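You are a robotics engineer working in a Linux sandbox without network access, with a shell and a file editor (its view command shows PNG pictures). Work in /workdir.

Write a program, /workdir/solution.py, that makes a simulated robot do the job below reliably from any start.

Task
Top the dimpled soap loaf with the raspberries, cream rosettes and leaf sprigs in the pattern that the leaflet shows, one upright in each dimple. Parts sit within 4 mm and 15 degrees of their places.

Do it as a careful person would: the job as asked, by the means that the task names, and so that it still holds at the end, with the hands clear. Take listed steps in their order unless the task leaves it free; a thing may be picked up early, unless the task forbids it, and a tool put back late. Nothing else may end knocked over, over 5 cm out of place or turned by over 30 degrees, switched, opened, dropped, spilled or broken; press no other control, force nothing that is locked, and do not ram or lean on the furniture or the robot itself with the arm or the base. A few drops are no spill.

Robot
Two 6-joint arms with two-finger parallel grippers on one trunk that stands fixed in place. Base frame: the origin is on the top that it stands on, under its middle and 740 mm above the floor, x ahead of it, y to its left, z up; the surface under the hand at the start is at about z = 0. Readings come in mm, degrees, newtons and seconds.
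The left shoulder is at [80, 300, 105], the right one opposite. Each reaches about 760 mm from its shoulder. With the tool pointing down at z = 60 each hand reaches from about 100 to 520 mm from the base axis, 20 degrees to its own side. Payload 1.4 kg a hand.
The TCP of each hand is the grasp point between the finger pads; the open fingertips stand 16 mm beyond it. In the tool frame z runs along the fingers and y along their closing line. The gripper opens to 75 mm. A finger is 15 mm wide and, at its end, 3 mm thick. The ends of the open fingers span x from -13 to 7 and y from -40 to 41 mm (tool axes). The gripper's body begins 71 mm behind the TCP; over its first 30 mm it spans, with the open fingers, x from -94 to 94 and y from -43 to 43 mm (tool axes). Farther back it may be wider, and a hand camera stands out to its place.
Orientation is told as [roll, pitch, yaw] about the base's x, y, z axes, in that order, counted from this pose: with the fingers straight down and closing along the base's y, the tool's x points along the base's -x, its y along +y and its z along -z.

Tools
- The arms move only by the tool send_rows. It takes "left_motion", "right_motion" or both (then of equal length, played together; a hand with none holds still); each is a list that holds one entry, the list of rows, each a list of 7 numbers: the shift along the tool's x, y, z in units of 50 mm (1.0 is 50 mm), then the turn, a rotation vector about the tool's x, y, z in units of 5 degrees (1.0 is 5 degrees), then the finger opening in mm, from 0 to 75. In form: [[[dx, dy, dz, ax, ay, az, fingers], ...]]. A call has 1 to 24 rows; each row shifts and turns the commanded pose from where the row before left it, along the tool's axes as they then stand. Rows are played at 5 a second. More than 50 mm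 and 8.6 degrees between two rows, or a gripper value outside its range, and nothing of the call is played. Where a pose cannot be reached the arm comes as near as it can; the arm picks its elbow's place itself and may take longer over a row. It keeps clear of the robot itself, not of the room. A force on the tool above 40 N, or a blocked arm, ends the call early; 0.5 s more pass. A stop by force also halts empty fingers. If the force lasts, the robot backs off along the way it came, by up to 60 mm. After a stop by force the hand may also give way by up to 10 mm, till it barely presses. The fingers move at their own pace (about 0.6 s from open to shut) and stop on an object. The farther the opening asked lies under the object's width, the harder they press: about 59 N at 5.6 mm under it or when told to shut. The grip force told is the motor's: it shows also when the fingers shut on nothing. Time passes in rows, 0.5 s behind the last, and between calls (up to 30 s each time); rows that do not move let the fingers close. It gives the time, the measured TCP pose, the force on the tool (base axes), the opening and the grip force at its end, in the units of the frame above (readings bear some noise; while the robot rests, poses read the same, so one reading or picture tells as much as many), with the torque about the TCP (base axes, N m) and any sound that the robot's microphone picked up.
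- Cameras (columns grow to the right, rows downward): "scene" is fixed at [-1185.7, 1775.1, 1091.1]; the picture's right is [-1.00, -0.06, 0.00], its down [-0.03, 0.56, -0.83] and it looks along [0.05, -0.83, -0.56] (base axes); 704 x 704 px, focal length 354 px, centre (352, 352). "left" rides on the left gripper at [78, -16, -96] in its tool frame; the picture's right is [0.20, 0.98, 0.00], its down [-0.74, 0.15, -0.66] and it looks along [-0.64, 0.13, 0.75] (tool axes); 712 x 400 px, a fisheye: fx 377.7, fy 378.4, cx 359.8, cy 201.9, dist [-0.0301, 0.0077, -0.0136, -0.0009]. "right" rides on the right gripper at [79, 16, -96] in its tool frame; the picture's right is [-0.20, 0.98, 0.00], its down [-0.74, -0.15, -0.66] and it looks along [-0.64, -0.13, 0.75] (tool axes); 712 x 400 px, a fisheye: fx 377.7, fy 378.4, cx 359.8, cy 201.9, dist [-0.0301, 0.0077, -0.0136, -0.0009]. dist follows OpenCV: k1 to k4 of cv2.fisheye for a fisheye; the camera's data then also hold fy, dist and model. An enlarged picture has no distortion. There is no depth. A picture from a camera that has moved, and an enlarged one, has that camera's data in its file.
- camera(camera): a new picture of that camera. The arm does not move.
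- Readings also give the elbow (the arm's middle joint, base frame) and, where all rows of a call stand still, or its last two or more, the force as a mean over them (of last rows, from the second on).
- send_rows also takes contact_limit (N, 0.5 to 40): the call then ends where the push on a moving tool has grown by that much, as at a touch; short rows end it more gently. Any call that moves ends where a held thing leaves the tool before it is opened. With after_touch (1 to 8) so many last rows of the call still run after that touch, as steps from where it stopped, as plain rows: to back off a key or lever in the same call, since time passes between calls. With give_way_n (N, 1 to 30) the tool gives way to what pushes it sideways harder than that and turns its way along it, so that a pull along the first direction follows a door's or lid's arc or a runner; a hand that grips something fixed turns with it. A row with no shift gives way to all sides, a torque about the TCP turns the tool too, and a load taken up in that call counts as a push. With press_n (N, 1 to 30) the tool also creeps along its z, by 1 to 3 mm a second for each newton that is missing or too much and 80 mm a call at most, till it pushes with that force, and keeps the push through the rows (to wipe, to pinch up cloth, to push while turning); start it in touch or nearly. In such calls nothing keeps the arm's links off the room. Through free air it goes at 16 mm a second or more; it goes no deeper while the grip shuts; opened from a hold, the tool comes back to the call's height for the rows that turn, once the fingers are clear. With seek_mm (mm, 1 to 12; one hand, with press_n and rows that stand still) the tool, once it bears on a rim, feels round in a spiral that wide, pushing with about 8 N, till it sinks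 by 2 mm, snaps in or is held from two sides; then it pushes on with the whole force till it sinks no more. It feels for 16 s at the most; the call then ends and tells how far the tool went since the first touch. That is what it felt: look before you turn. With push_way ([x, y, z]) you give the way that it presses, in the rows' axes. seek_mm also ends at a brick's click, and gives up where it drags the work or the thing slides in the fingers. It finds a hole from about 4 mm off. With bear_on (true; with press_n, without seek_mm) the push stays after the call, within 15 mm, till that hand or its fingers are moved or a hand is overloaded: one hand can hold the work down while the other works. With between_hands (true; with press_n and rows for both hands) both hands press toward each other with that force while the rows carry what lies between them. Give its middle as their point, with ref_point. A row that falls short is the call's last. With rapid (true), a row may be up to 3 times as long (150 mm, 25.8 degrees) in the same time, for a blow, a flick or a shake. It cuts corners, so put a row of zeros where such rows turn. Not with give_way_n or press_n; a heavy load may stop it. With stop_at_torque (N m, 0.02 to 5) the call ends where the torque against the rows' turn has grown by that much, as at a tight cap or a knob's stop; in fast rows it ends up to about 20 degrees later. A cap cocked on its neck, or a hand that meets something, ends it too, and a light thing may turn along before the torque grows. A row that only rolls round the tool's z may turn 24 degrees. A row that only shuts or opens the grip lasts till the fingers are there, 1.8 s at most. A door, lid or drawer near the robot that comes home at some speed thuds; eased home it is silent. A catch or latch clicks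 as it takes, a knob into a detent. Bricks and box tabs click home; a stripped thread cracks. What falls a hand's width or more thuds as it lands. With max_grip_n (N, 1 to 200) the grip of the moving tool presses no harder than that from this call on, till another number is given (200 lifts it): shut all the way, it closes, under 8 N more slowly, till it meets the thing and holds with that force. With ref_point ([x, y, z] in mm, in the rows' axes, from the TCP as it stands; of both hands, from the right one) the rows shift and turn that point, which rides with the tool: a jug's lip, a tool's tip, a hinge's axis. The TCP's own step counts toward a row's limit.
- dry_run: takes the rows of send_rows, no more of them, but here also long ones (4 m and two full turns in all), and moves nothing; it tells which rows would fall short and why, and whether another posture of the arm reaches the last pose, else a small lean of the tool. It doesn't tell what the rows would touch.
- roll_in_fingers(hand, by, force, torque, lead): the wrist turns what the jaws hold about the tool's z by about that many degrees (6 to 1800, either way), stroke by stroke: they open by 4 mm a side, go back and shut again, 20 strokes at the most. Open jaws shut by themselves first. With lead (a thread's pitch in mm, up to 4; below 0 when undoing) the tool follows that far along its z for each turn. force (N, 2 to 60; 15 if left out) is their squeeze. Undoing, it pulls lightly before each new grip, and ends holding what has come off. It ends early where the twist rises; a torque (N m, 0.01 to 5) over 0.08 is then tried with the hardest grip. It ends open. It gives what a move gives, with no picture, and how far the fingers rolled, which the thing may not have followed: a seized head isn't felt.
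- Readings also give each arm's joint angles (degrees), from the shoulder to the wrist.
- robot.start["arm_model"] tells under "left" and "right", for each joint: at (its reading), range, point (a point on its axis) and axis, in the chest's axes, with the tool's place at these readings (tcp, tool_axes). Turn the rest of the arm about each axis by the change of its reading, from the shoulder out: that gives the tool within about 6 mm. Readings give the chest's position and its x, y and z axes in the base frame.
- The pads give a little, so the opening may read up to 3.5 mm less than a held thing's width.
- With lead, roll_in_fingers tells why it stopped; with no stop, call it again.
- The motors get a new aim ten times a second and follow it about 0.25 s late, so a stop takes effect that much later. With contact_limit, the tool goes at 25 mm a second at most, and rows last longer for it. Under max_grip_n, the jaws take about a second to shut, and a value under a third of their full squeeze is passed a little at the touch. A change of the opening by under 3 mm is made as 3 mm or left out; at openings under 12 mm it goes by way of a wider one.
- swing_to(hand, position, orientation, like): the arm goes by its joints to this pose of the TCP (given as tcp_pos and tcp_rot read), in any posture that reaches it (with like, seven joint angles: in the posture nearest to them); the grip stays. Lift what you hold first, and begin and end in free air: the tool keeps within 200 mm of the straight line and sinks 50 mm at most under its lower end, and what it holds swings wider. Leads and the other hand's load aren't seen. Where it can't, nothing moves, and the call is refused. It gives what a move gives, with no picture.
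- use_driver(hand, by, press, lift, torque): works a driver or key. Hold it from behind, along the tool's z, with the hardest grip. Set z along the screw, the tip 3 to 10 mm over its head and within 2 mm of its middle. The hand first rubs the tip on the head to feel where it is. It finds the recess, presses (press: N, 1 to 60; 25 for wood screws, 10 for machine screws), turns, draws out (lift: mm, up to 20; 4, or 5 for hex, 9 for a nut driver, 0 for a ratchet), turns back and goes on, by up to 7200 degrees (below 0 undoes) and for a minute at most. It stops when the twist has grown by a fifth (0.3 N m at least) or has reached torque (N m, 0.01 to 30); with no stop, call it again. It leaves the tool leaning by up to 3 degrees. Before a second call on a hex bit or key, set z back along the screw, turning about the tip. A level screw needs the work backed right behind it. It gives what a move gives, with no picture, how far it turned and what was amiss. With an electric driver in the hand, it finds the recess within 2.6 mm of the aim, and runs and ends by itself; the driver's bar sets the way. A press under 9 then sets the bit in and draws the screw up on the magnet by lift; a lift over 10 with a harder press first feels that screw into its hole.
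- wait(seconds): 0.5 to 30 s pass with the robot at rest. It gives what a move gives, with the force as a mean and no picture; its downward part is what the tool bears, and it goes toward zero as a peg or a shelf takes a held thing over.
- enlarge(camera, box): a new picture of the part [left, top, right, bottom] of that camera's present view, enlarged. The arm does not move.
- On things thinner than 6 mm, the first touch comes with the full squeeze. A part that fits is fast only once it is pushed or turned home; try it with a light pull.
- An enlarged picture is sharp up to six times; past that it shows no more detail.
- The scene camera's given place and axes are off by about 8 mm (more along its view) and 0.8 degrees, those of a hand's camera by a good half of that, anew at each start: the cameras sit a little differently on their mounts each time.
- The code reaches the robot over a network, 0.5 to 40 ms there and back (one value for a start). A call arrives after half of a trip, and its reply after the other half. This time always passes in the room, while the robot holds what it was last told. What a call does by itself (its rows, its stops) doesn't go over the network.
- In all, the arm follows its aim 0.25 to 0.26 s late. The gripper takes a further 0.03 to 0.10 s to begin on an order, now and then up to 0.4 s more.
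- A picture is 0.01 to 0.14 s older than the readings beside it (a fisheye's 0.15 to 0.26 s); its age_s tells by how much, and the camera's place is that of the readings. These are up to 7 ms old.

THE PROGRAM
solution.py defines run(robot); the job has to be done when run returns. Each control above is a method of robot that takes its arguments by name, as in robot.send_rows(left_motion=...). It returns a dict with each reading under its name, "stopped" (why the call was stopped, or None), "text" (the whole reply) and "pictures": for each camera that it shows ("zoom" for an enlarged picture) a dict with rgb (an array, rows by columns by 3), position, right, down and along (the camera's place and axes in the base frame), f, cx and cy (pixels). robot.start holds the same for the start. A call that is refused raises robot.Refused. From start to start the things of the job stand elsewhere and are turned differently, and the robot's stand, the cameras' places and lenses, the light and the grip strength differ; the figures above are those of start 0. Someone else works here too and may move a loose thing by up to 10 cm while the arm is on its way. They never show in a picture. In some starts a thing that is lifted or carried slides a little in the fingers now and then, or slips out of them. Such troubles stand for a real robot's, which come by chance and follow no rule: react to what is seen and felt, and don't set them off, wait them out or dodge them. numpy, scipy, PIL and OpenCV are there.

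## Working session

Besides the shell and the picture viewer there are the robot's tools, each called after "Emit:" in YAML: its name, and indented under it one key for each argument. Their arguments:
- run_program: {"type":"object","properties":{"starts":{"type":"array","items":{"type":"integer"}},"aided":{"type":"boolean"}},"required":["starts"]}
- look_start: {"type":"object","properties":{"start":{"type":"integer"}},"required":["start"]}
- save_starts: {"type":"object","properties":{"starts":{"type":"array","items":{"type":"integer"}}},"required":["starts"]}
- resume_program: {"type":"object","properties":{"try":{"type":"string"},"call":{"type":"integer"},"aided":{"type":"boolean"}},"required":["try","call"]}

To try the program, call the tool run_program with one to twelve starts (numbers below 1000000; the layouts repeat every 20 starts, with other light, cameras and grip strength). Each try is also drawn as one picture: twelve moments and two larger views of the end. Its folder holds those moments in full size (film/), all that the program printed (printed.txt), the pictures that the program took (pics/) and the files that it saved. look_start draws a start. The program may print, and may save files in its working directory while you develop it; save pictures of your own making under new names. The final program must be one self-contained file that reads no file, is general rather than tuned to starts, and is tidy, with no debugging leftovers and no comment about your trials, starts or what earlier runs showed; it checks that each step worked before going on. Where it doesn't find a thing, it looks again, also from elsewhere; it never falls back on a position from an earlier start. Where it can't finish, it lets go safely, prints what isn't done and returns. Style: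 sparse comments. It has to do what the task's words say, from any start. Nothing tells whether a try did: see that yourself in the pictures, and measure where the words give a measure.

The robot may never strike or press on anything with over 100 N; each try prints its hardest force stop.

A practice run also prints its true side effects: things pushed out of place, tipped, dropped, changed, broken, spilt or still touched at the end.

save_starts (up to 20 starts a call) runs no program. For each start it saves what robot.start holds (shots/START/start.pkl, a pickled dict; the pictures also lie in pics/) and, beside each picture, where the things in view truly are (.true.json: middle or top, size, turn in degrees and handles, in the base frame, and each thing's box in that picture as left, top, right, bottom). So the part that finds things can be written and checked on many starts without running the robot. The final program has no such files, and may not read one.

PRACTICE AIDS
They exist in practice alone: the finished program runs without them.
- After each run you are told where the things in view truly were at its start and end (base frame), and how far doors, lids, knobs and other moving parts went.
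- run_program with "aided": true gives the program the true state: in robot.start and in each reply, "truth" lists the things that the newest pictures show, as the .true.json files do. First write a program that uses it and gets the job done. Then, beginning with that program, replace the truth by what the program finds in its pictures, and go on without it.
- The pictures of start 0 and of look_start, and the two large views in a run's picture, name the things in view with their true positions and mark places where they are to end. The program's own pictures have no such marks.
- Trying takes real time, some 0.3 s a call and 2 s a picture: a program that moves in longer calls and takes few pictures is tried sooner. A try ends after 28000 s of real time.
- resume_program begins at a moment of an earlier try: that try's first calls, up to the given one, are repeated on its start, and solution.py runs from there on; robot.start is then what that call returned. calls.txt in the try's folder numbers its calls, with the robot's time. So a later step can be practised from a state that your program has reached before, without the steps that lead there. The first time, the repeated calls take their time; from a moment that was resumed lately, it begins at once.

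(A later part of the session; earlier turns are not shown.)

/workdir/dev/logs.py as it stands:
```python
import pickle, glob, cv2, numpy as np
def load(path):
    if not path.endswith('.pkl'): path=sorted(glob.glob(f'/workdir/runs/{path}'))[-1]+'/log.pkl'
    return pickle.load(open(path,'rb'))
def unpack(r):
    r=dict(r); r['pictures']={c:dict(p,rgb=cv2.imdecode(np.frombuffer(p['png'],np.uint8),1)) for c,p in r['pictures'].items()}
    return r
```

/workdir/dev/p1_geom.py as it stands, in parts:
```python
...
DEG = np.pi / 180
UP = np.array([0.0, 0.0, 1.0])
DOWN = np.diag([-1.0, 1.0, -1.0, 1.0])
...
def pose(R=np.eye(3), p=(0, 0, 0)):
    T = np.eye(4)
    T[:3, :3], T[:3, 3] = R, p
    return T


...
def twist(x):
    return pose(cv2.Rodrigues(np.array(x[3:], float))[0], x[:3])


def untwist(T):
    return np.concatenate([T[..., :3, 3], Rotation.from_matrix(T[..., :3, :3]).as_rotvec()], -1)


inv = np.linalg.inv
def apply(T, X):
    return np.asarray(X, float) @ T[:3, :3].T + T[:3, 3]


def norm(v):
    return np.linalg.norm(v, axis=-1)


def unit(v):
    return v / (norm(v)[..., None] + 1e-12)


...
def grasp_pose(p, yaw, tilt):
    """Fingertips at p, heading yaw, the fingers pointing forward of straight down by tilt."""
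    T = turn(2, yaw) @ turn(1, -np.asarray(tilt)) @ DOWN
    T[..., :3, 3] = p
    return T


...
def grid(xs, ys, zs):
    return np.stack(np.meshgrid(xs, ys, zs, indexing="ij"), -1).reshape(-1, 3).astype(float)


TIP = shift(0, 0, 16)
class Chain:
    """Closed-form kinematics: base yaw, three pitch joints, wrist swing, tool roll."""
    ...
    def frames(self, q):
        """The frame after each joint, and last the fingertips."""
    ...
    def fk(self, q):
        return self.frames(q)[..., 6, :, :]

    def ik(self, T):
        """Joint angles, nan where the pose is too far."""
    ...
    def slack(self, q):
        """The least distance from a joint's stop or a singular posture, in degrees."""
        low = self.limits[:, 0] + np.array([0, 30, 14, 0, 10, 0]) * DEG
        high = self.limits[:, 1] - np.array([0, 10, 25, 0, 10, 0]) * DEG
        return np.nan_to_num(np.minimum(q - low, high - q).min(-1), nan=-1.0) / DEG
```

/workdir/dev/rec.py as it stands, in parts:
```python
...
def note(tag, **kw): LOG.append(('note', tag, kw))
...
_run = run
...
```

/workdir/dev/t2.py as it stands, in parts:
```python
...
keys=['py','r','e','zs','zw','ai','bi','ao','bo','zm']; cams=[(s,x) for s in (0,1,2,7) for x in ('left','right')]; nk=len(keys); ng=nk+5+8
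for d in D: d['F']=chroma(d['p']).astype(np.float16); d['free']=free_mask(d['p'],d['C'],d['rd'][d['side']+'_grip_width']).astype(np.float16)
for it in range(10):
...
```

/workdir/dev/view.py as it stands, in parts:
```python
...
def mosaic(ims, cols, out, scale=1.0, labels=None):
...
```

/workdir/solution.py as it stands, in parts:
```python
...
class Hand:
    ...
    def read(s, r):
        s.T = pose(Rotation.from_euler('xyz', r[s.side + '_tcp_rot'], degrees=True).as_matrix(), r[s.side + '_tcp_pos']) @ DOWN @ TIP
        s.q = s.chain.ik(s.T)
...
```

View /workdir/pics/v.png

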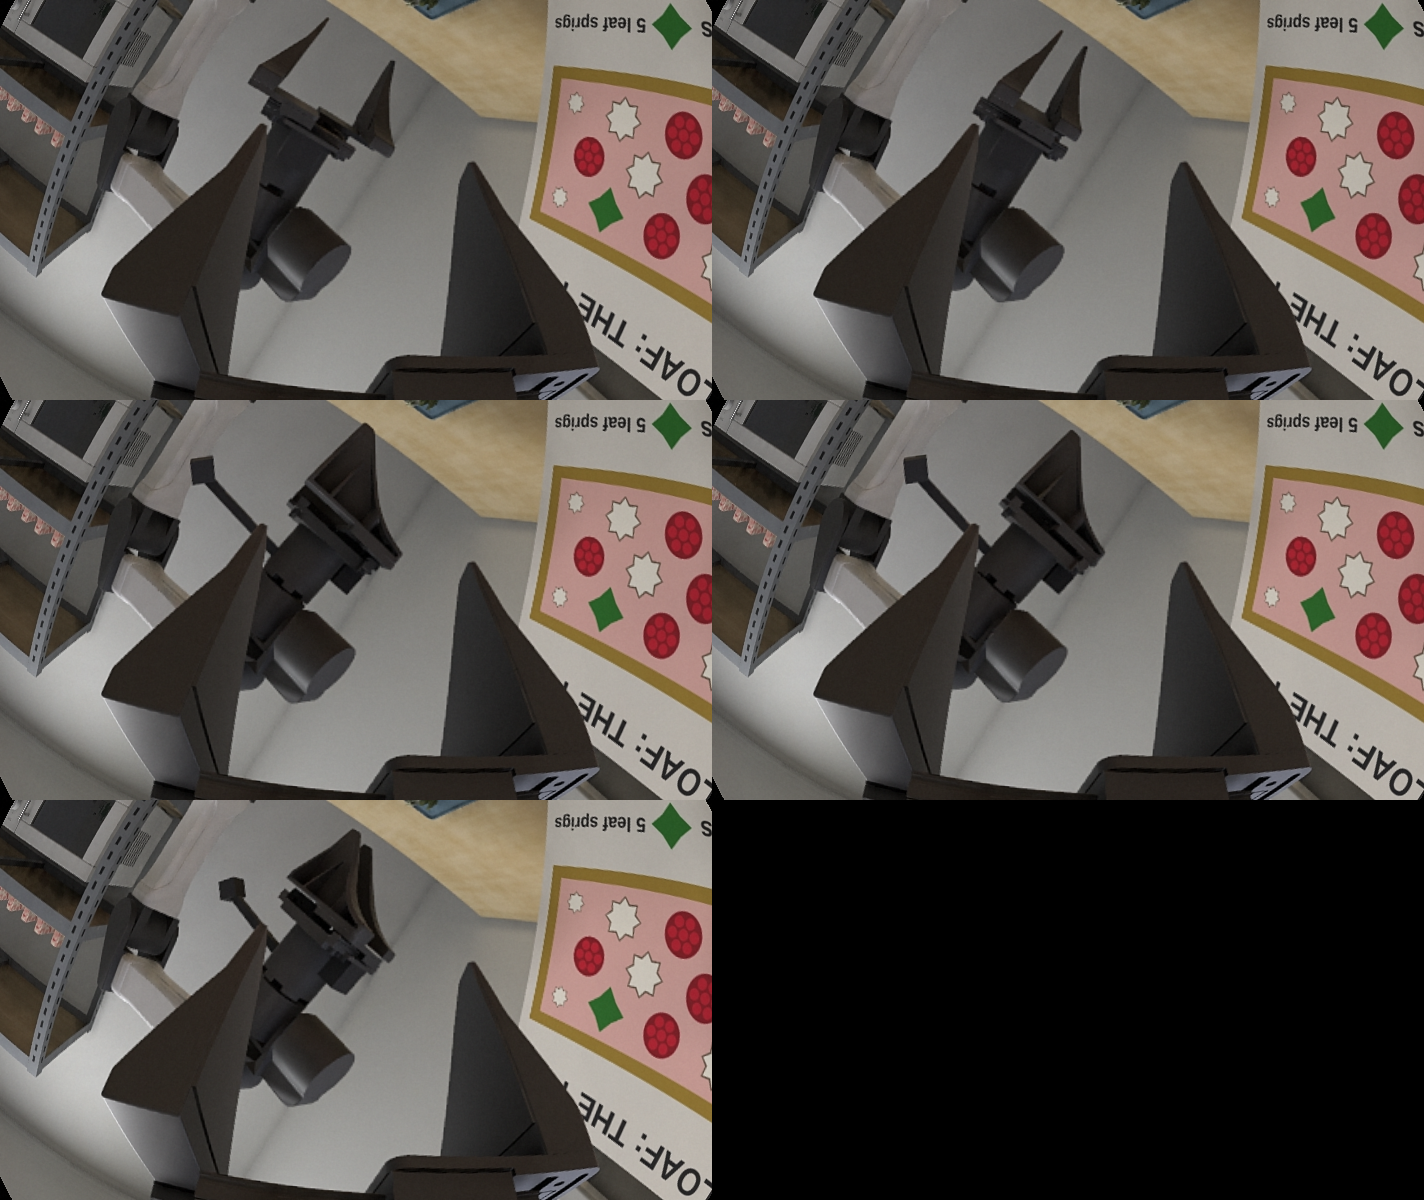

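```bash
cd /workdir/dev; python3 - <<'E'
from logs import *; from p1_geom import *
np.set_printoptions(precision=2,suppress=True,linewidth=170)
L=load('005_start2'); c=Chain(L[0][2],'left')
G=[(k,L[i-1][2]) for i,(t,tag,k) in enumerate(L) if t=='note' and tag=='go' and k['side']=='left']
def J(r): return (np.array(r['left_joint angles'])[[0,1,3,4,5,6]]*[-1,1,1,1,-1,-1]+[0,0,-13.74,13.74,90,0])
for g,r in G[2:26]: print((g['cmd']-G[2][0]['cmd'])[:1]/DEG,J(r)-G[2][0]['cmd']/DEG, untwist(inv(c.fk(g['cmd']))@c.fk(g['q']))/[1,1,1,DEG,DEG,DEG])
print()
for a,(g,r) in zip(G[46:],G[47:67]): print((g['cmd']-a[0]['cmd'])/DEG,J(r)-J(a[1]),J(r)-g['cmd']/DEG)
E
```

```text
[0.] [-0.26 -0.08  0.22  0.13 -0.05 -0.13] [ 2.12 -0.78  0.44 -0.05  0.3   0.19]
[0.15] [-0.26 -0.08  0.12  0.13 -0.05 -0.03] [ 1.57 -1.38  0.27  0.09  0.2   0.34]
[0.3] [ 0.24  0.12 -0.08  0.13  0.05 -0.03] [ 0.35 -0.52  0.08  0.03  0.2   0.1 ]
[0.45] [ 0.34  0.12 -0.08  0.13  0.05  0.07] [ 0.34 -0.72  0.08  0.04  0.2   0.14]
[0.6] [ 0.34  0.12 -0.08  0.13  0.05  0.07] [ 0.27 -1.11  0.1   0.08  0.2   0.29]
[0.75] [ 0.54  0.12 -0.08  0.13  0.05 -0.13] [ 0.26 -1.3   0.11  0.04  0.2   0.14]
[0.9] [ 0.74  0.12 -0.08  0.13  0.05 -0.03] [ 0.29 -1.01 -0.01  0.13  0.2   0.1 ]
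[1.05] [ 0.84  0.12 -0.08  0.13  0.05 -0.03] [ 0.25 -1.    0.01  0.16  0.2   0.24]
[1.2] [ 0.94  0.12 -0.08  0.13  0.05  0.07] [ 0.21 -0.95  0.02  0.08  0.2   0.29]
[1.35] [ 1.04  0.12 -0.08  0.13  0.05 -0.13] [ 0.25 -1.27  0.    0.06  0.2   0.24]
[1.5] [ 1.14  0.12 -0.08  0.13  0.05 -0.03] [ 0.24 -1.47  0.01  0.08  0.2   0.29]
[1.35] [ 1.14  0.12 -0.08  0.13  0.05 -0.13] [ 0.16 -0.91  0.03  0.04  0.2   0.14]
[1.2] [ 1.14  0.12 -0.08  0.13  0.05 -0.13] [ 0.09 -0.36  0.05  0.    0.2   0.  ]
[1.05] [ 1.04  0.12 -0.08  0.13  0.05 -0.13] [ 0.13 -0.06  0.04 -0.01  0.2  -0.05]
[0.9] [ 0.84  0.12 -0.08  0.13  0.05 -0.13] [ 0.11 -0.28  0.04 -0.    0.2   0.  ]
[0.75] [ 0.64  0.22 -0.08  0.13 -0.05 -0.33] [ 0.08 -0.58  0.15 -0.04  0.2  -0.14]
[0.6] [ 0.64  0.22 -0.08  0.13  0.05  0.07] [ 0.06 -0.04  0.37 -0.    0.2   0.  ]
[0.45] [ 0.54  0.22 -0.08  0.13  0.05 -0.03] [ 0.08  0.25  0.26 -0.01  0.2  -0.05]
[0.3] [ 0.54  0.22 -0.08  0.13  0.05 -0.03] [-0.08  0.84  0.3  -0.05  0.2  -0.19]
[0.15] [ 0.24  0.22 -0.08  0.13  0.05  0.07] [ 0.32  0.47  0.09 -0.09  0.2   0.05]
[0.] [ 0.24  0.22 -0.08  0.13  0.05  0.17] [ 0.09  1.07  0.25 -0.03  0.2  -0.1 ]
[-0.15] [ 0.14  0.22 -0.08  0.13  0.05  0.07] [ 0.14  0.73  0.34 -0.04  0.2  -0.14]
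[-0.3] [ 0.04  0.22 -0.08  0.13  0.05 -0.03] [ 0.15  0.93  0.34 -0.08  0.2  -0.29]
[-0.3] [-0.06  0.22 -0.08  0.13  0.05  0.17] [ 0.13  0.93 -0.18  0.02  0.05 -0.01]

[ 0.06 -0.07  0.32  0.05 -0.27  0.18] [-0.1 -0.3  0.1  0.1 -0.4  0. ] [-0.02  0.18 -0.2  -0.03 -0.08 -0.01]
[ 0.17  0.41  0.17 -0.65  0.45  0.22] [ 0.2  0.1  0.  -0.3  0.4  0.1] [ 0.01 -0.13 -0.37  0.33 -0.14 -0.13]
[ 0.09 -0.26 -0.21 -1.22  0.9   0.57] [ 0.  -0.1  0.1 -1.4  0.9  0.7] [-0.09  0.03 -0.06  0.15 -0.14 -0.  ]
[ 1.02 -1.28  0.21 -0.28 -0.23 -0.11] [ 0.9 -1.3  0.3 -0.4 -0.2 -0.1] [-0.21  0.01  0.03  0.03 -0.11  0.01]
[-0.33 -0.09  0.83  0.33 -0.82 -0.  ] [-0.1  0.   0.8  0.2 -0.5  0. ] [ 0.02  0.1  -0.   -0.1   0.21  0.01]
[-0.4  -0.66 -0.12  0.21  0.57  0.05] [-0.6 -0.5  0.   0.1  0.1 -0.2] [-0.18  0.26  0.12 -0.21 -0.26 -0.25]
[ 0.53  0.89 -1.28 -0.07  0.51  0.68] [ 0.8  0.7 -1.2  0.   0.7  0.9] [ 0.09  0.07  0.2  -0.14 -0.06 -0.02]
[ 0.    0.15 -0.14 -0.45 -0.23 -0.5 ] [-0.1  0.  -0.1 -0.3 -0.1 -0.4] [-0.01 -0.08  0.24  0.    0.06  0.07]
[-0.87 -0.67 -0.68 -0.18 -1.16 -0.09] [-0.3 -0.4 -0.4 -0.1 -0.6  0. ] [0.56 0.19 0.52 0.08 0.62 0.17]
[-0.4   0.12 -0.83  0.33  0.57 -0.23] [-0.8 -0.1 -0.8  0.  -0.1 -0.4] [ 0.16 -0.03  0.54 -0.25 -0.05 -0.01]
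[-0.55 -0.36 -0.39  0.13 -0.12  0.06] [-0.6  0.  -0.6  0.1 -0.1  0.1] [ 0.11  0.33  0.34 -0.28 -0.03  0.03]
[ 0.02  0.68  0.61 -0.26 -0.15 -0.26] [-0.2  0.2  0.2 -0.1  0.  -0.2] [-0.1  -0.15 -0.08 -0.13  0.12  0.09]
[-0.    0.52  0.37  0.36  0.81 -0.6 ] [ 0.   0.6  0.4  0.3  0.6 -0.5] [-0.1  -0.07 -0.05 -0.19 -0.09  0.2 ]
[ 0.91 -1.54  0.48  0.03  0.66  0.19] [ 0.6 -1.   0.4  0.1  0.2  0. ] [-0.41  0.47 -0.13 -0.12 -0.55  0.  ]
[ 0.35 -0.49 -0.79 -1.46 -0.18  0.62] [ 0.7 -0.8 -0.1 -1.3  0.3  0.7] [-0.06  0.16  0.56  0.04 -0.07  0.08]
[-0.72 -0.47  0.2  -0.26  0.26  0.4 ] [-0.3 -0.4 -0.1 -0.2  0.3  0.3] [ 0.35  0.23  0.26  0.1  -0.03 -0.02]
[-0.3   0.32  0.52  0.52  0.91 -0.19] [-0.5  0.   0.2  0.2  0.6  0. ] [ 0.15 -0.09 -0.06 -0.21 -0.34  0.17]
[ 0.55  0.17 -0.27 -0.63 -0.95  0.01] [ 0.6  0.2 -0.1 -0.1 -0.4  0.3] [ 0.2  -0.06  0.11  0.32  0.21  0.46]
[-0.22 -0.57  0.34 -0.55  1.01  0.46] [-0.3 -0.5  0.1 -0.6  0.6  0. ] [ 0.12  0.01 -0.12  0.27 -0.2  -0.  ]
[-0.19  0.5   0.21 -0.31  0.34 -0.73] [-0.1  0.2  0.4 -0.6  0.3 -0.4] [ 0.2  -0.29  0.07 -0.02 -0.24  0.32]
```

```bash
cd /workdir/dev; cat > p2_camera.py <<'E'


# ---------------------------------------------------------------- cameras

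# Cross sections of a finger: z, then x from, x to and y of its inner face and of its outer face.
FINGER = np.array([[0, -5.7, 5.9, 0, -3, 6.35, 2.76],
                   [-26.7, -28, 6.6, 0.5, -7, 6.2, 7.55],
                   [-68, -66.3, 7.8, 3.6, -14, 6.7, 24.4],
                   [-91, -84, 8, 0, -40, 8, 30]])


def finger_corners(opening, heights=FINGER[:, 0]):
    """Both fingers' corners, indexed by finger, height, corner."""
    S = np.transpose([np.interp(-np.asarray(heights), -FINGER[:, 0], column) for column in FINGER.T])
    V = S[:, [[1, 3, 0], [2, 3, 0], [5, 6, 0], [4, 6, 0]]] + (0, opening / 2, 0)
    return np.stack([V, V * (1, -1, 1)])


class Camera:
    """A hand's fisheye: its lens, its place on the hand and its colour cast."""

    def __init__(self, data, hand_pose):
        self.focal = np.array([data["f"], data["fy"]])
        self.centre = np.array([data["cx"], data["cy"]]) - 0.5
        self.lens = np.r_[data["dist"][::-1], 1]
        self.shape = data["rgb"].shape[:2]
        axes = Rotation.from_matrix(np.c_[data["right"], data["down"], data["along"]])
        self.mount = inv(hand_pose) @ pose(axes.as_matrix(), data["position"])
        self.cast = np.zeros(3, np.float32)

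    def project(self, X):
        r = norm(X[..., :2]) + 1e-9
        angle = np.arctan2(r, X[..., 2])
        reach = np.where(angle < 1.25, angle * np.polyval(self.lens, angle ** 2), angle)
        return self.centre + self.focal * X[..., :2] * (reach / r)[..., None]

    def rays(self, uv):
        xy = (np.asarray(uv, float) - self.centre) / self.focal
        angle = r = norm(xy)[..., None] + 1e-9
        for _ in range(8):
            angle = np.minimum(r / np.polyval(self.lens, angle ** 2), 1.25)
        return np.concatenate([xy / r * np.sin(angle), np.cos(angle)], -1)

    def paint(self, mask, X):
        """Fills the outline of the convex body with corners X (camera axes)."""
        between = np.concatenate([X * (1 - t) + X[:, None] * t for t in (0.25, 0.5)]) if len(X) < 9 else X
        uv = self.project(between.reshape(-1, 3))
        cv2.fillConvexPoly(mask, cv2.convexHull(np.round(uv).astype(np.int32)), 1)

    def blind(self, opening):
        """The pixels that show only the hand itself or lie at the picture's border."""
        mask = np.zeros(self.shape, np.uint8)
        bodies = [V[k:k + 2].reshape(-1, 3) for V in finger_corners(opening) for k in range(3)]
        for V in bodies + [grid((-45, 12), (-50, 50), (-76, -96))]:
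            self.paint(mask, apply(inv(self.mount), V))
        mask[[0, -1]] = mask[:, [0, -1]] = 1
        return mask


def sample(image, uv):
    flat_uv = np.float32(uv).reshape(-1, uv.shape[-2], 2)
    values = cv2.remap(image, flat_uv, None, cv2.INTER_LINEAR, borderMode=cv2.BORDER_CONSTANT)
    return values.reshape(uv.shape[:-1] + image.shape[2:])
E
cat > ex4.py <<'E'


class Hand:
    def __init__(s, robot, side):
        s.robot, s.side, s.chain = robot, side, Chain(robot.start, side)
        s.sign = 1 if side == 'left' else -1
        s.read(robot.start); s.cmd = s.q.copy(); s.aim = s.T @ inv(TIP); s.opening = 75.
        s.camera = Camera(robot.start['pictures'][side], s.T)
        rng = np.random.default_rng(0)
        q = rng.uniform([-90, -45, 30, -20, -65, -114], [90, 50, 135, 98, 65, 114], (60000, 6)) * DEG
        q = q[s.chain.slack(q) > 4]; s.poses = q[s.clear(q) > 0]; s.eyes = s.chain.fk(s.poses) @ s.camera.mount
    def clear(s, q):
        F = s.chain.frames(q)
        local = np.array([[0, 40, 0], [0, -40, 0], [-90, 45, -90], [-90, -45, -90], [0, 65, -85], [0, -65, -85], [100, 0, -110]])
        X = np.concatenate([local @ np.swapaxes(F[..., 6, :3, :3], -1, -2) + F[..., 6:, :3, 3], F[..., 3:5, :3, 3]], -2)
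        d = np.minimum.reduce([X[..., 2] - 130, np.maximum(350 - X[..., 0], X[..., 2] - 340), norm(X[..., :2]) - 110, X[..., 1] * s.sign + 60, X[..., 0] - 40,
                               np.maximum(norm(X[..., :2] - s.chain.base[:2]) - 90, -100)])
        return d.min(-1)
    def read(s, r):
        s.reply = {k: v for k, v in r.items() if k.startswith(s.side)}
        s.T = pose(Rotation.from_euler('xyz', r[s.side + '_tcp_rot'], degrees=True).as_matrix(), r[s.side + '_tcp_pos']) @ DOWN @ TIP
        s.q = s.chain.ik(s.T)
    def rows(s, qs):
        rows = []
        for T in s.chain.fk(qs) @ inv(TIP):
            x = untwist(inv(s.aim) @ T); s.aim = T
            rows.append([*map(float, x / ([50] * 3 + [5 * DEG] * 3)), float(s.opening)])
        return rows
    def go(s, q, hold=0, n=None):
        qs = np.linspace(s.cmd, q, 41); F = s.chain.fk(qs); d = untwist(inv(F[:-1]) @ F[1:])
        n = n or int(np.ceil(max(norm(d[:, :3]).max() * 40 / 35, norm(d[:, 3:]).max() * 40 / (7 * DEG), 1)))
        s.way = np.sign(q - s.cmd) if np.any(q != s.cmd) else s.way
        rows = s.rows(np.r_[np.linspace(s.cmd, q, n + 1)[1:], np.tile(q, (hold, 1))]); s.cmd = np.array(q)
        for i in range(0, len(rows), 24):
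            r = s.robot.send_rows(**{s.side + '_motion': [rows[i:i + 24]]}); s.read(r)
            if r['stopped']: print('stopped', r['text'])
        if np.abs(s.q - s.cmd).max() > 2 * DEG: print('off', s.side, s.cmd / DEG, s.q / DEG)
        note('go', side=s.side, cmd=s.cmd.copy(), q=s.q.copy())
        return r
    def to(s, p, yaw, tilt, **k): return s.go(s.chain.ik(grasp_pose(p, yaw * DEG, tilt * DEG)), **k)
    def shot(s, tag):
        note('shot', side=s.side, tag_=tag, q=s.q.copy(), way=s.way.copy(), w=s.reply[s.side + '_grip_width'])
        s.robot.camera(camera=s.side)
    def look(s, X, face, distance, used):
        V = (X - s.eyes[:, None, :3, 3]); C = V @ s.eyes[:, :3, :3]
        free = cv2.distanceTransform(1 - s.camera.blind(s.opening), cv2.DIST_L2, 3)
        seen = np.minimum(sample(free, s.camera.project(C)) / 25, 1)
        score = (seen * (0.6 - 0.4 * unit(V) @ face)).mean(1) - 0.3 * np.abs(np.log(norm(V).mean(1) / distance)) - 0.03 * norm(s.poses - s.cmd)
        for u in used: score -= 0.3 * np.exp(-norm(s.poses - u) ** 2 / 0.3)
        for i in np.argsort(-score)[:200]:
            if s.clear(np.linspace(s.cmd, s.poses[i], 20)).min() > -12: break
        else: print('no path'); return
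        used.append(s.poses[i]); s.go(s.poses[i], hold=1)

def run(robot):
    np.set_printoptions(precision=2, suppress=True, linewidth=150)
    L, R = Hand(robot, 'left'), Hand(robot, 'right')
    for H, sg in ((L, 1), (R, -1)):
        H.to([300, sg * 330, 135], 0, 12); H.to([210, sg * 380, 150], sg * 20, 12)
    for H, sg in ((L, 1), (R, -1)):
        home = H.cmd.copy(); used = []
        H.look(grid((130, 250, 370), sg * np.array([130, 290, 450]), [10]), UP, 300, used)
        for w in (18, 45, 75):
            H.opening = w; H.go(H.cmd, hold=4); H.shot('fing')
        H.look(grid((130, 250, 370), sg * np.array([130, 290, 450]), [10]), UP, 300, used); H.shot('tray')
        for k in range(3):
            H.look(grid((110, 250, 390), (-200, 0, 200), [80]), UP, 300, used); H.shot('loaf')
        H.look(grid((400, 500, 600), sg * np.array([130, 290, 450]), [10]), UP, 350, used); H.shot('far')
        for k in range(2):
            H.look(grid([460], np.array([-170, 0, 170]) + sg * 100 * (1 - k), [60, 200]), unit(np.array([-1, 0, .3])), 300, used); H.shot('card')
        if H.clear(np.linspace(H.cmd, home, 20)).min() < -25: H.go(used[0])
        H.go(home)
E
cat p1_geom.py p2_camera.py ex4.py rec.py > ../solution.py; cat > mock.py <<'E'
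import sys,pickle,numpy as np,importlib.util
spec=importlib.util.spec_from_file_location('sol','/workdir/solution.py'); S=importlib.util.module_from_spec(spec); spec.loader.exec_module(S)
class M:
    Refused=Exception
    def __init__(s):
        s.start=pickle.load(open('../shots/0/start.pkl','rb')); s.r=dict(s.start); s.r['stopped']=None
        s.T={h:S.pose(S.Rotation.from_euler('xyz',s.r[h+'_tcp_rot'],degrees=True).as_matrix(),s.r[h+'_tcp_pos'])@S.DOWN for h in('left','right')}
    def send_rows(s,**k):
        for h in s.T:
            for r in k.get(h+'_motion',[[]])[0]: s.T[h]=s.T[h]@S.twist(np.array(r[:6])*([50]*3+[5*S.DEG]*3))
            s.r[h+'_tcp_pos']=s.T[h][:3,3]; s.r[h+'_tcp_rot']=S.Rotation.from_matrix((s.T[h]@S.DOWN)[:3,:3]).as_euler('xyz',degrees=True)
        return dict(s.r)
    def camera(s,camera): print(camera,s.r[camera+'_tcp_pos'],s.r[camera+'_tcp_rot']); return dict(s.r)
S._run(M())
E
python3 mock.py
```

```text
no path
left [206.87 378.86 165.65] [ -0. -12.  20.]
left [206.87 378.86 165.65] [ -0. -12.  20.]
left [206.87 378.86 165.65] [ -0. -12.  20.]
no path
left [206.87 378.86 165.65] [ -0. -12.  20.]
no path
left [206.87 378.86 165.65] [ -0. -12.  20.]
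no path
left [206.87 378.86 165.65] [ -0. -12.  20.]
no path
left [206.87 378.86 165.65] [ -0. -12.  20.]
no path
left [206.87 378.86 165.65] [ -0. -12.  20.]
no path
left [206.87 378.86 165.65] [ -0. -12.  20.]
no path
left [206.87 378.86 165.65] [ -0. -12.  20.]Traceback (most recent call last):
  File "/workdir/dev/mock.py", line 14, in <module>
    S._run(M())
    ~~~~~~^^^^^
  File "/workdir/solution.py", line 294, in run
    if H.clear(np.linspace(H.cmd, home, 20)).min() < -25: H.go(used[0])
                                                               ~~~~^^^
IndexError: list index out of range
```

```bash
cd /workdir/dev; sed -i 's/- 90, -100)\])/- 90, X[..., 2] - 190)])/' ex4.py; cat p1_geom.py p2_camera.py ex4.py rec.py > ../solution.py; time python3 mock.py
```

```text
left [260.93 404.95 208.23] [-20.91  44.71 140.71]
left [260.93 404.95 208.23] [-20.91  44.71 140.71]
left [260.93 404.95 208.23] [-20.91  44.71 140.71]
left [253.31 331.01 367.24] [-43.85  29.99 125.87]
left [322.16 165.16 438.61] [-54.1   38.76  56.14]
left [182.77 121.67 209.43] [-13.42 -15.68 -46.9 ]
left [239.44  96.15 327.72] [  37.73   28.67 -148.03]
left [257.11 422.83 260.64] [ 31.6    8.12 -83.05]
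left [310.18  95.1  172.44] [  6.56 -50.43  -5.91]
left [256.31 205.25 216.65] [-22.96 -18.24  11.81]
right [ 274.67 -400.33  315.26] [  30.66   21.09 -145.69]
right [ 274.67 -400.33  315.26] [  30.66   21.09 -145.69]
right [ 274.67 -400.33  315.26] [  30.66   21.09 -145.69]
right [ 296.72 -505.4   198.51] [  -2.69   31.32 -155.75]
right [ 252.93 -222.81  408.58] [ 48.    59.27 -85.69]
right [157.36 -89.75 230.66] [36.37 -2.15 28.33]
right [ 253.83 -123.11  292.26] [-30.22   5.93 156.71]
right [ 307.4  -146.16  352.12] [-14.13  60.73 154.42]
right [273.15  -5.83 215.36] [-14.92 -47.77  31.74]
right [ 233.07 -139.82  213.39] [ 11.54 -53.88  43.35]
real	0m1.128s
user	0m1.181s
sys	0m0.140s
```

Emit:
run_program:
  starts: [3,5,9,13]
  aided: true

```text
start 3: the program ran to its end; ended at 81 s after 49 calls; force stops 0; side effects: none; picture: runs/006_start3/film.png
truly, at the start (base frame, mm): dimpled soap loaf middle [312.0, 91.0, 44.0], turned -79.0 degrees; raspberry embed middle [271.0, 428.0, 14.0], turned -90.0 degrees; raspberry embed middle [271.0, 382.0, 14.0], turned -43.0 degrees; raspberry embed middle [272.0, 336.0, 14.0], turned 4.0 degrees; raspberry embed middle [317.0, 428.0, 14.0], turned 51.0 degrees; raspberry embed middle [360.0, 372.0, 14.0], turned -37.0 degrees; raspberry embed middle [318.0, 336.0, 14.0], turned 145.0 degrees; raspberry embed middle [363.0, 428.0, 14.0], turned -168.0 degrees; raspberry embed middle [357.0, 330.0, 14.0], turned 5.0 degrees; cream rosette middle [273.0, -149.0, 15.0], turned -90.0 degrees; cream rosette middle [273.0, -195.0, 15.0], turned -43.0 degrees; cream rosette middle [273.0, -241.0, 15.0], turned 4.0 degrees; cream rosette middle [319.0, -149.0, 15.0], turned 51.0 degrees; cream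 rosette middle [319.0, -195.0, 15.0], turned 98.0 degrees; cream rosette middle [319.0, -241.0, 15.0], turned 145.0 degrees; leaf sprig middle [365.0, -149.0, 17.0], turned -90.0 degrees
truly, at the end (base frame, mm): dimpled soap loaf middle [312.0, 91.0, 44.0], turned -79.0 degrees; raspberry embed middle [271.0, 428.0, 14.0], turned -90.0 degrees; raspberry embed middle [271.0, 382.0, 14.0], turned -43.0 degrees; raspberry embed middle [272.0, 336.0, 14.0], turned 4.0 degrees; raspberry embed middle [317.0, 428.0, 14.0], turned 51.0 degrees; raspberry embed middle [360.0, 372.0, 14.0], turned -37.0 degrees; raspberry embed middle [318.0, 336.0, 14.0], turned 145.0 degrees; raspberry embed middle [363.0, 428.0, 14.0], turned -168.0 degrees; raspberry embed middle [357.0, 330.0, 14.0], turned 5.0 degrees; cream rosette middle [273.0, -149.0, 15.0], turned -90.0 degrees; cream rosette middle [273.0, -195.0, 15.0], turned -43.0 degrees; cream rosette middle [273.0, -241.0, 15.0], turned 4.0 degrees; cream rosette middle [319.0, -149.0, 15.0], turned 51.0 degrees; cream rosette middle [319.0, -195.0, 15.0], turned 98.0 degrees; cream rosette middle [319.0, -241.0, 15.0], turned 145.0 degrees; leaf sprig middle [365.0, -149.0, 17.0], turned -90.0 degrees
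real 142 s, cpu 2 s, 98 entries

start 5: the program ran to its end; ended at 79 s after 49 calls; force stops 0; side effects: none; picture: runs/006_start5/film.png
truly, at the start (base frame, mm): dimpled soap loaf middle [312.0, -119.0, 44.0], turned 154.0 degrees; raspberry embed middle [132.0, 46.0, 14.0], turned 49.0 degrees; raspberry embed middle [132.0, 111.0, 14.0], turned 143.0 degrees; raspberry embed middle [165.0, 78.0, 14.0], turned -170.0 degrees; raspberry embed middle [207.0, 118.0, 14.0], turned -159.0 degrees; raspberry embed middle [166.0, 162.0, 14.0], turned -67.0 degrees; cream rosette middle [472.0, -294.0, 15.0], turned -47.0 degrees; cream rosette middle [504.0, -328.0, 15.0], turned 0.0 degrees; cream rosette middle [535.0, -361.0, 15.0], turned 47.0 degrees; cream rosette middle [506.0, -263.0, 15.0], turned 94.0 degrees; cream rosette middle [537.0, -296.0, 15.0], turned 141.0 degrees; cream rosette middle [569.0, -330.0, 15.0], turned -172.0 degrees; leaf sprig middle [540.0, -231.0, 17.0], turned -47.0 degrees; leaf sprig middle [571.0, -265.0, 17.0], turned 0.0 degrees; leaf sprig middle [619.0, -283.0, 17.0], turned -43.0 degrees; leaf sprig middle [574.0, -200.0, 17.0], turned 94.0 degrees
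truly, at the end (base frame, mm): dimpled soap loaf middle [312.0, -119.0, 44.0], turned 154.0 degrees; raspberry embed middle [132.0, 46.0, 14.0], turned 49.0 degrees; raspberry embed middle [132.0, 111.0, 14.0], turned 143.0 degrees; raspberry embed middle [165.0, 78.0, 14.0], turned -170.0 degrees; raspberry embed middle [207.0, 118.0, 14.0], turned -159.0 degrees; raspberry embed middle [166.0, 162.0, 14.0], turned -67.0 degrees; cream rosette middle [472.0, -294.0, 15.0], turned -47.0 degrees; cream rosette middle [504.0, -328.0, 15.0], turned 0.0 degrees; cream rosette middle [506.0, -263.0, 15.0], turned 94.0 degrees; cream rosette middle [537.0, -296.0, 15.0], turned 141.0 degrees; cream rosette middle [569.0, -330.0, 15.0], turned -172.0 degrees; leaf sprig middle [540.0, -231.0, 17.0], turned -47.0 degrees; leaf sprig middle [571.0, -265.0, 17.0], turned 0.0 degrees; leaf sprig middle [619.0, -283.0, 17.0], turned -43.0 degrees; leaf sprig middle [574.0, -200.0, 17.0], turned 94.0 degrees; leaf sprig middle [605.0, -234.0, 17.0], turned 141.0 degrees
off left [  45.18  -40.45   79.67   95.75   27.9  -104.75] [  42.98  -40.03   80.08   94.38   25.17 -106.61]
real 150 s, cpu 2 s, 98 entries

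start 9: the program ran to its end; ended at 79 s after 48 calls; force stops 0; side effects: none; picture: runs/006_start9/film.png
truly, at the start (base frame, mm): dimpled soap loaf middle [331.0, 53.0, 44.0], turned -88.0 degrees; raspberry embed middle [270.0, 352.0, 14.0], turned 139.0 degrees; raspberry embed middle [371.0, 286.0, 14.0], turned 70.0 degrees; raspberry embed middle [271.0, 290.0, 14.0], turned 5.0 degrees; raspberry embed middle [315.0, 383.0, 14.0], turned 52.0 degrees; raspberry embed middle [316.0, 337.0, 14.0], turned 99.0 degrees; raspberry embed middle [317.0, 291.0, 14.0], turned 146.0 degrees; raspberry embed middle [361.0, 384.0, 14.0], turned -167.0 degrees; raspberry embed middle [362.0, 338.0, 14.0], turned -120.0 degrees; cream rosette middle [273.0, -199.0, 15.0], turned -90.0 degrees; cream rosette middle [273.0, -245.0, 15.0], turned -43.0 degrees; cream rosette middle [273.0, -291.0, 15.0], turned 4.0 degrees; cream rosette middle [319.0, -199.0, 15.0], turned 51.0 degrees; cream rosette middle [319.0, -245.0, 15.0], turned 98.0 degrees; cream rosette middle [319.0, -291.0, 15.0], turned 145.0 degrees; leaf sprig middle [365.0, -199.0, 17.0], turned -90.0 degrees
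truly, at the end (base frame, mm): dimpled soap loaf middle [331.0, 53.0, 44.0], turned -88.0 degrees; raspberry embed middle [270.0, 352.0, 14.0], turned 139.0 degrees; raspberry embed middle [371.0, 286.0, 14.0], turned 70.0 degrees; raspberry embed middle [271.0, 290.0, 14.0], turned 5.0 degrees; raspberry embed middle [315.0, 383.0, 14.0], turned 52.0 degrees; raspberry embed middle [316.0, 337.0, 14.0], turned 99.0 degrees; raspberry embed middle [317.0, 291.0, 14.0], turned 146.0 degrees; raspberry embed middle [361.0, 384.0, 14.0], turned -167.0 degrees; raspberry embed middle [362.0, 338.0, 14.0], turned -120.0 degrees; cream rosette middle [273.0, -199.0, 15.0], turned -90.0 degrees; cream rosette middle [273.0, -245.0, 15.0], turned -43.0 degrees; cream rosette middle [273.0, -291.0, 15.0], turned 4.0 degrees; cream rosette middle [319.0, -199.0, 15.0], turned 51.0 degrees; cream rosette middle [319.0, -245.0, 15.0], turned 98.0 degrees; cream rosette middle [319.0, -291.0, 15.0], turned 145.0 degrees; leaf sprig middle [365.0, -199.0, 17.0], turned -90.0 degrees
real 141 s, cpu 2 s, 97 entries

start 13: the program ran to its end; ended at 81 s after 48 calls; force stops 0; side effects: none; picture: runs/006_start13/film.png
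truly, at the start (base frame, mm): dimpled soap loaf middle [227.0, 2.0, 44.0], turned 146.0 degrees; raspberry embed middle [226.0, 331.0, 14.0], turned -90.0 degrees; raspberry embed middle [226.0, 285.0, 14.0], turned -43.0 degrees; raspberry embed middle [226.0, 239.0, 14.0], turned 4.0 degrees; raspberry embed middle [272.0, 331.0, 14.0], turned 51.0 degrees; raspberry embed middle [272.0, 285.0, 14.0], turned 98.0 degrees; raspberry embed middle [272.0, 239.0, 14.0], turned 145.0 degrees; raspberry embed middle [318.0, 331.0, 14.0], turned -168.0 degrees; raspberry embed middle [318.0, 268.0, 14.0], turned -62.0 degrees; cream rosette middle [223.0, -249.0, 15.0], turned -90.0 degrees; cream rosette middle [223.0, -295.0, 15.0], turned -43.0 degrees; cream rosette middle [223.0, -341.0, 15.0], turned 4.0 degrees; cream rosette middle [269.0, -249.0, 15.0], turned 51.0 degrees; cream rosette middle [269.0, -295.0, 15.0], turned 98.0 degrees; cream rosette middle [269.0, -341.0, 15.0], turned 145.0 degrees; leaf sprig middle [315.0, -249.0, 17.0], turned -90.0 degrees
truly, at the end (base frame, mm): dimpled soap loaf middle [227.0, 2.0, 44.0], turned 146.0 degrees; raspberry embed middle [226.0, 331.0, 14.0], turned -90.0 degrees; raspberry embed middle [226.0, 285.0, 14.0], turned -43.0 degrees; raspberry embed middle [226.0, 239.0, 14.0], turned 4.0 degrees; raspberry embed middle [272.0, 331.0, 14.0], turned 51.0 degrees; raspberry embed middle [272.0, 285.0, 14.0], turned 98.0 degrees; raspberry embed middle [272.0, 239.0, 14.0], turned 145.0 degrees; raspberry embed middle [318.0, 331.0, 14.0], turned -168.0 degrees; raspberry embed middle [318.0, 268.0, 14.0], turned -62.0 degrees; cream rosette middle [223.0, -249.0, 15.0], turned -90.0 degrees; cream rosette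 middle [223.0, -295.0, 15.0], turned -43.0 degrees; cream rosette middle [223.0, -341.0, 15.0], turned 4.0 degrees; cream rosette middle [269.0, -249.0, 15.0], turned 51.0 degrees; cream rosette middle [269.0, -295.0, 15.0], turned 98.0 degrees; cream rosette middle [269.0, -341.0, 15.0], turned 145.0 degrees; leaf sprig middle [315.0, -249.0, 17.0], turned -90.0 degrees
real 149 s, cpu 2 s, 97 entries
```

```bash
cd /workdir/dev; python3 - <<'E'
from logs import *; from view import *
ims=[];lab=[]
for s in (5,13):
    L=load(f'006_start{s}'); seen={}
    for i,(t,kw,r) in enumerate(L):
        if t=='camera':
            k=L[i-1][2]
            for x in r['truth']: seen[x['name']]=x
            if k['tag_']=='fing' and k['w']<70: continue
            ims.append(unpack(r)['pictures'][k['side']]['rgb']); lab.append(k['side'][0]+' '+k['tag_'])
    for n,x in seen.items(): print(s,{k:v for k,v in x.items() if k!='box'})
mosaic(ims,4,'../pics/v.png',0.56,lab)
E
```

```text
5 {'name': 'dimpled soap loaf', 'centre': [312.0, -119.0, 44.0], 'size': [332.0, 108.0, 87.0], 'yaw': 154.0, 'tilt': 0, 'foot_top_z': [0.0, 87.0]}
5 {'name': 'raspberry embed', 'centre': [166.0, 162.0, 14.0], 'size': [21.0, 21.0, 20.0], 'yaw': -67.0, 'tilt': 0, 'foot_top_z': [4.0, 24.0]}
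5 {'name': 'cream rosette', 'centre': [569.0, -330.0, 15.0], 'size': [22.0, 20.0, 21.0], 'yaw': -172.0, 'tilt': 0, 'foot_top_z': [4.0, 26.0]}
5 {'name': 'leaf sprig', 'centre': [619.0, -283.0, 17.0], 'size': [21.0, 21.0, 26.0], 'yaw': -43.0, 'tilt': 0, 'foot_top_z': [4.0, 30.0]}
5 {'name': 'raspberry tray', 'centre': [132.0, 111.0, 6.0], 'size': [170.0, 170.0, 11.0], 'yaw': -45.0, 'tilt': 0, 'foot_top_z': [0.0, 11.0]}
5 {'name': 'topping leaflet', 'centre': [595.0, 39.0, 133.0], 'size': [420.0, 193.0, 265.0], 'yaw': -47.0, 'tilt': 0, 'foot_top_z': [0.0, 265.0]}
5 {'name': 'rosette tray', 'centre': [554.0, -281.0, 6.0], 'size': [170.0, 210.0, 11.0], 'yaw': -47.0, 'tilt': 0, 'foot_top_z': [0.0, 11.0]}
13 {'name': 'dimpled soap loaf', 'centre': [227.0, 2.0, 44.0], 'size': [332.0, 108.0, 87.0], 'yaw': 146.0, 'tilt': 0, 'foot_top_z': [0.0, 87.0]}
13 {'name': 'raspberry embed', 'centre': [318.0, 268.0, 14.0], 'size': [21.0, 21.0, 20.0], 'yaw': -62.0, 'tilt': 0, 'foot_top_z': [4.0, 24.0]}
13 {'name': 'cream rosette', 'centre': [269.0, -341.0, 15.0], 'size': [22.0, 20.0, 21.0], 'yaw': 145.0, 'tilt': 0, 'foot_top_z': [4.0, 26.0]}
13 {'name': 'leaf sprig', 'centre': [315.0, -295.0, 17.0], 'size': [21.0, 21.0, 26.0], 'yaw': -43.0, 'tilt': 0, 'foot_top_z': [4.0, 30.0]}
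13 {'name': 'rosette tray', 'centre': [292.0, -295.0, 6.0], 'size': [170.0, 210.0, 11.0], 'yaw': -90.0, 'tilt': 0, 'foot_top_z': [0.0, 11.0]}
```

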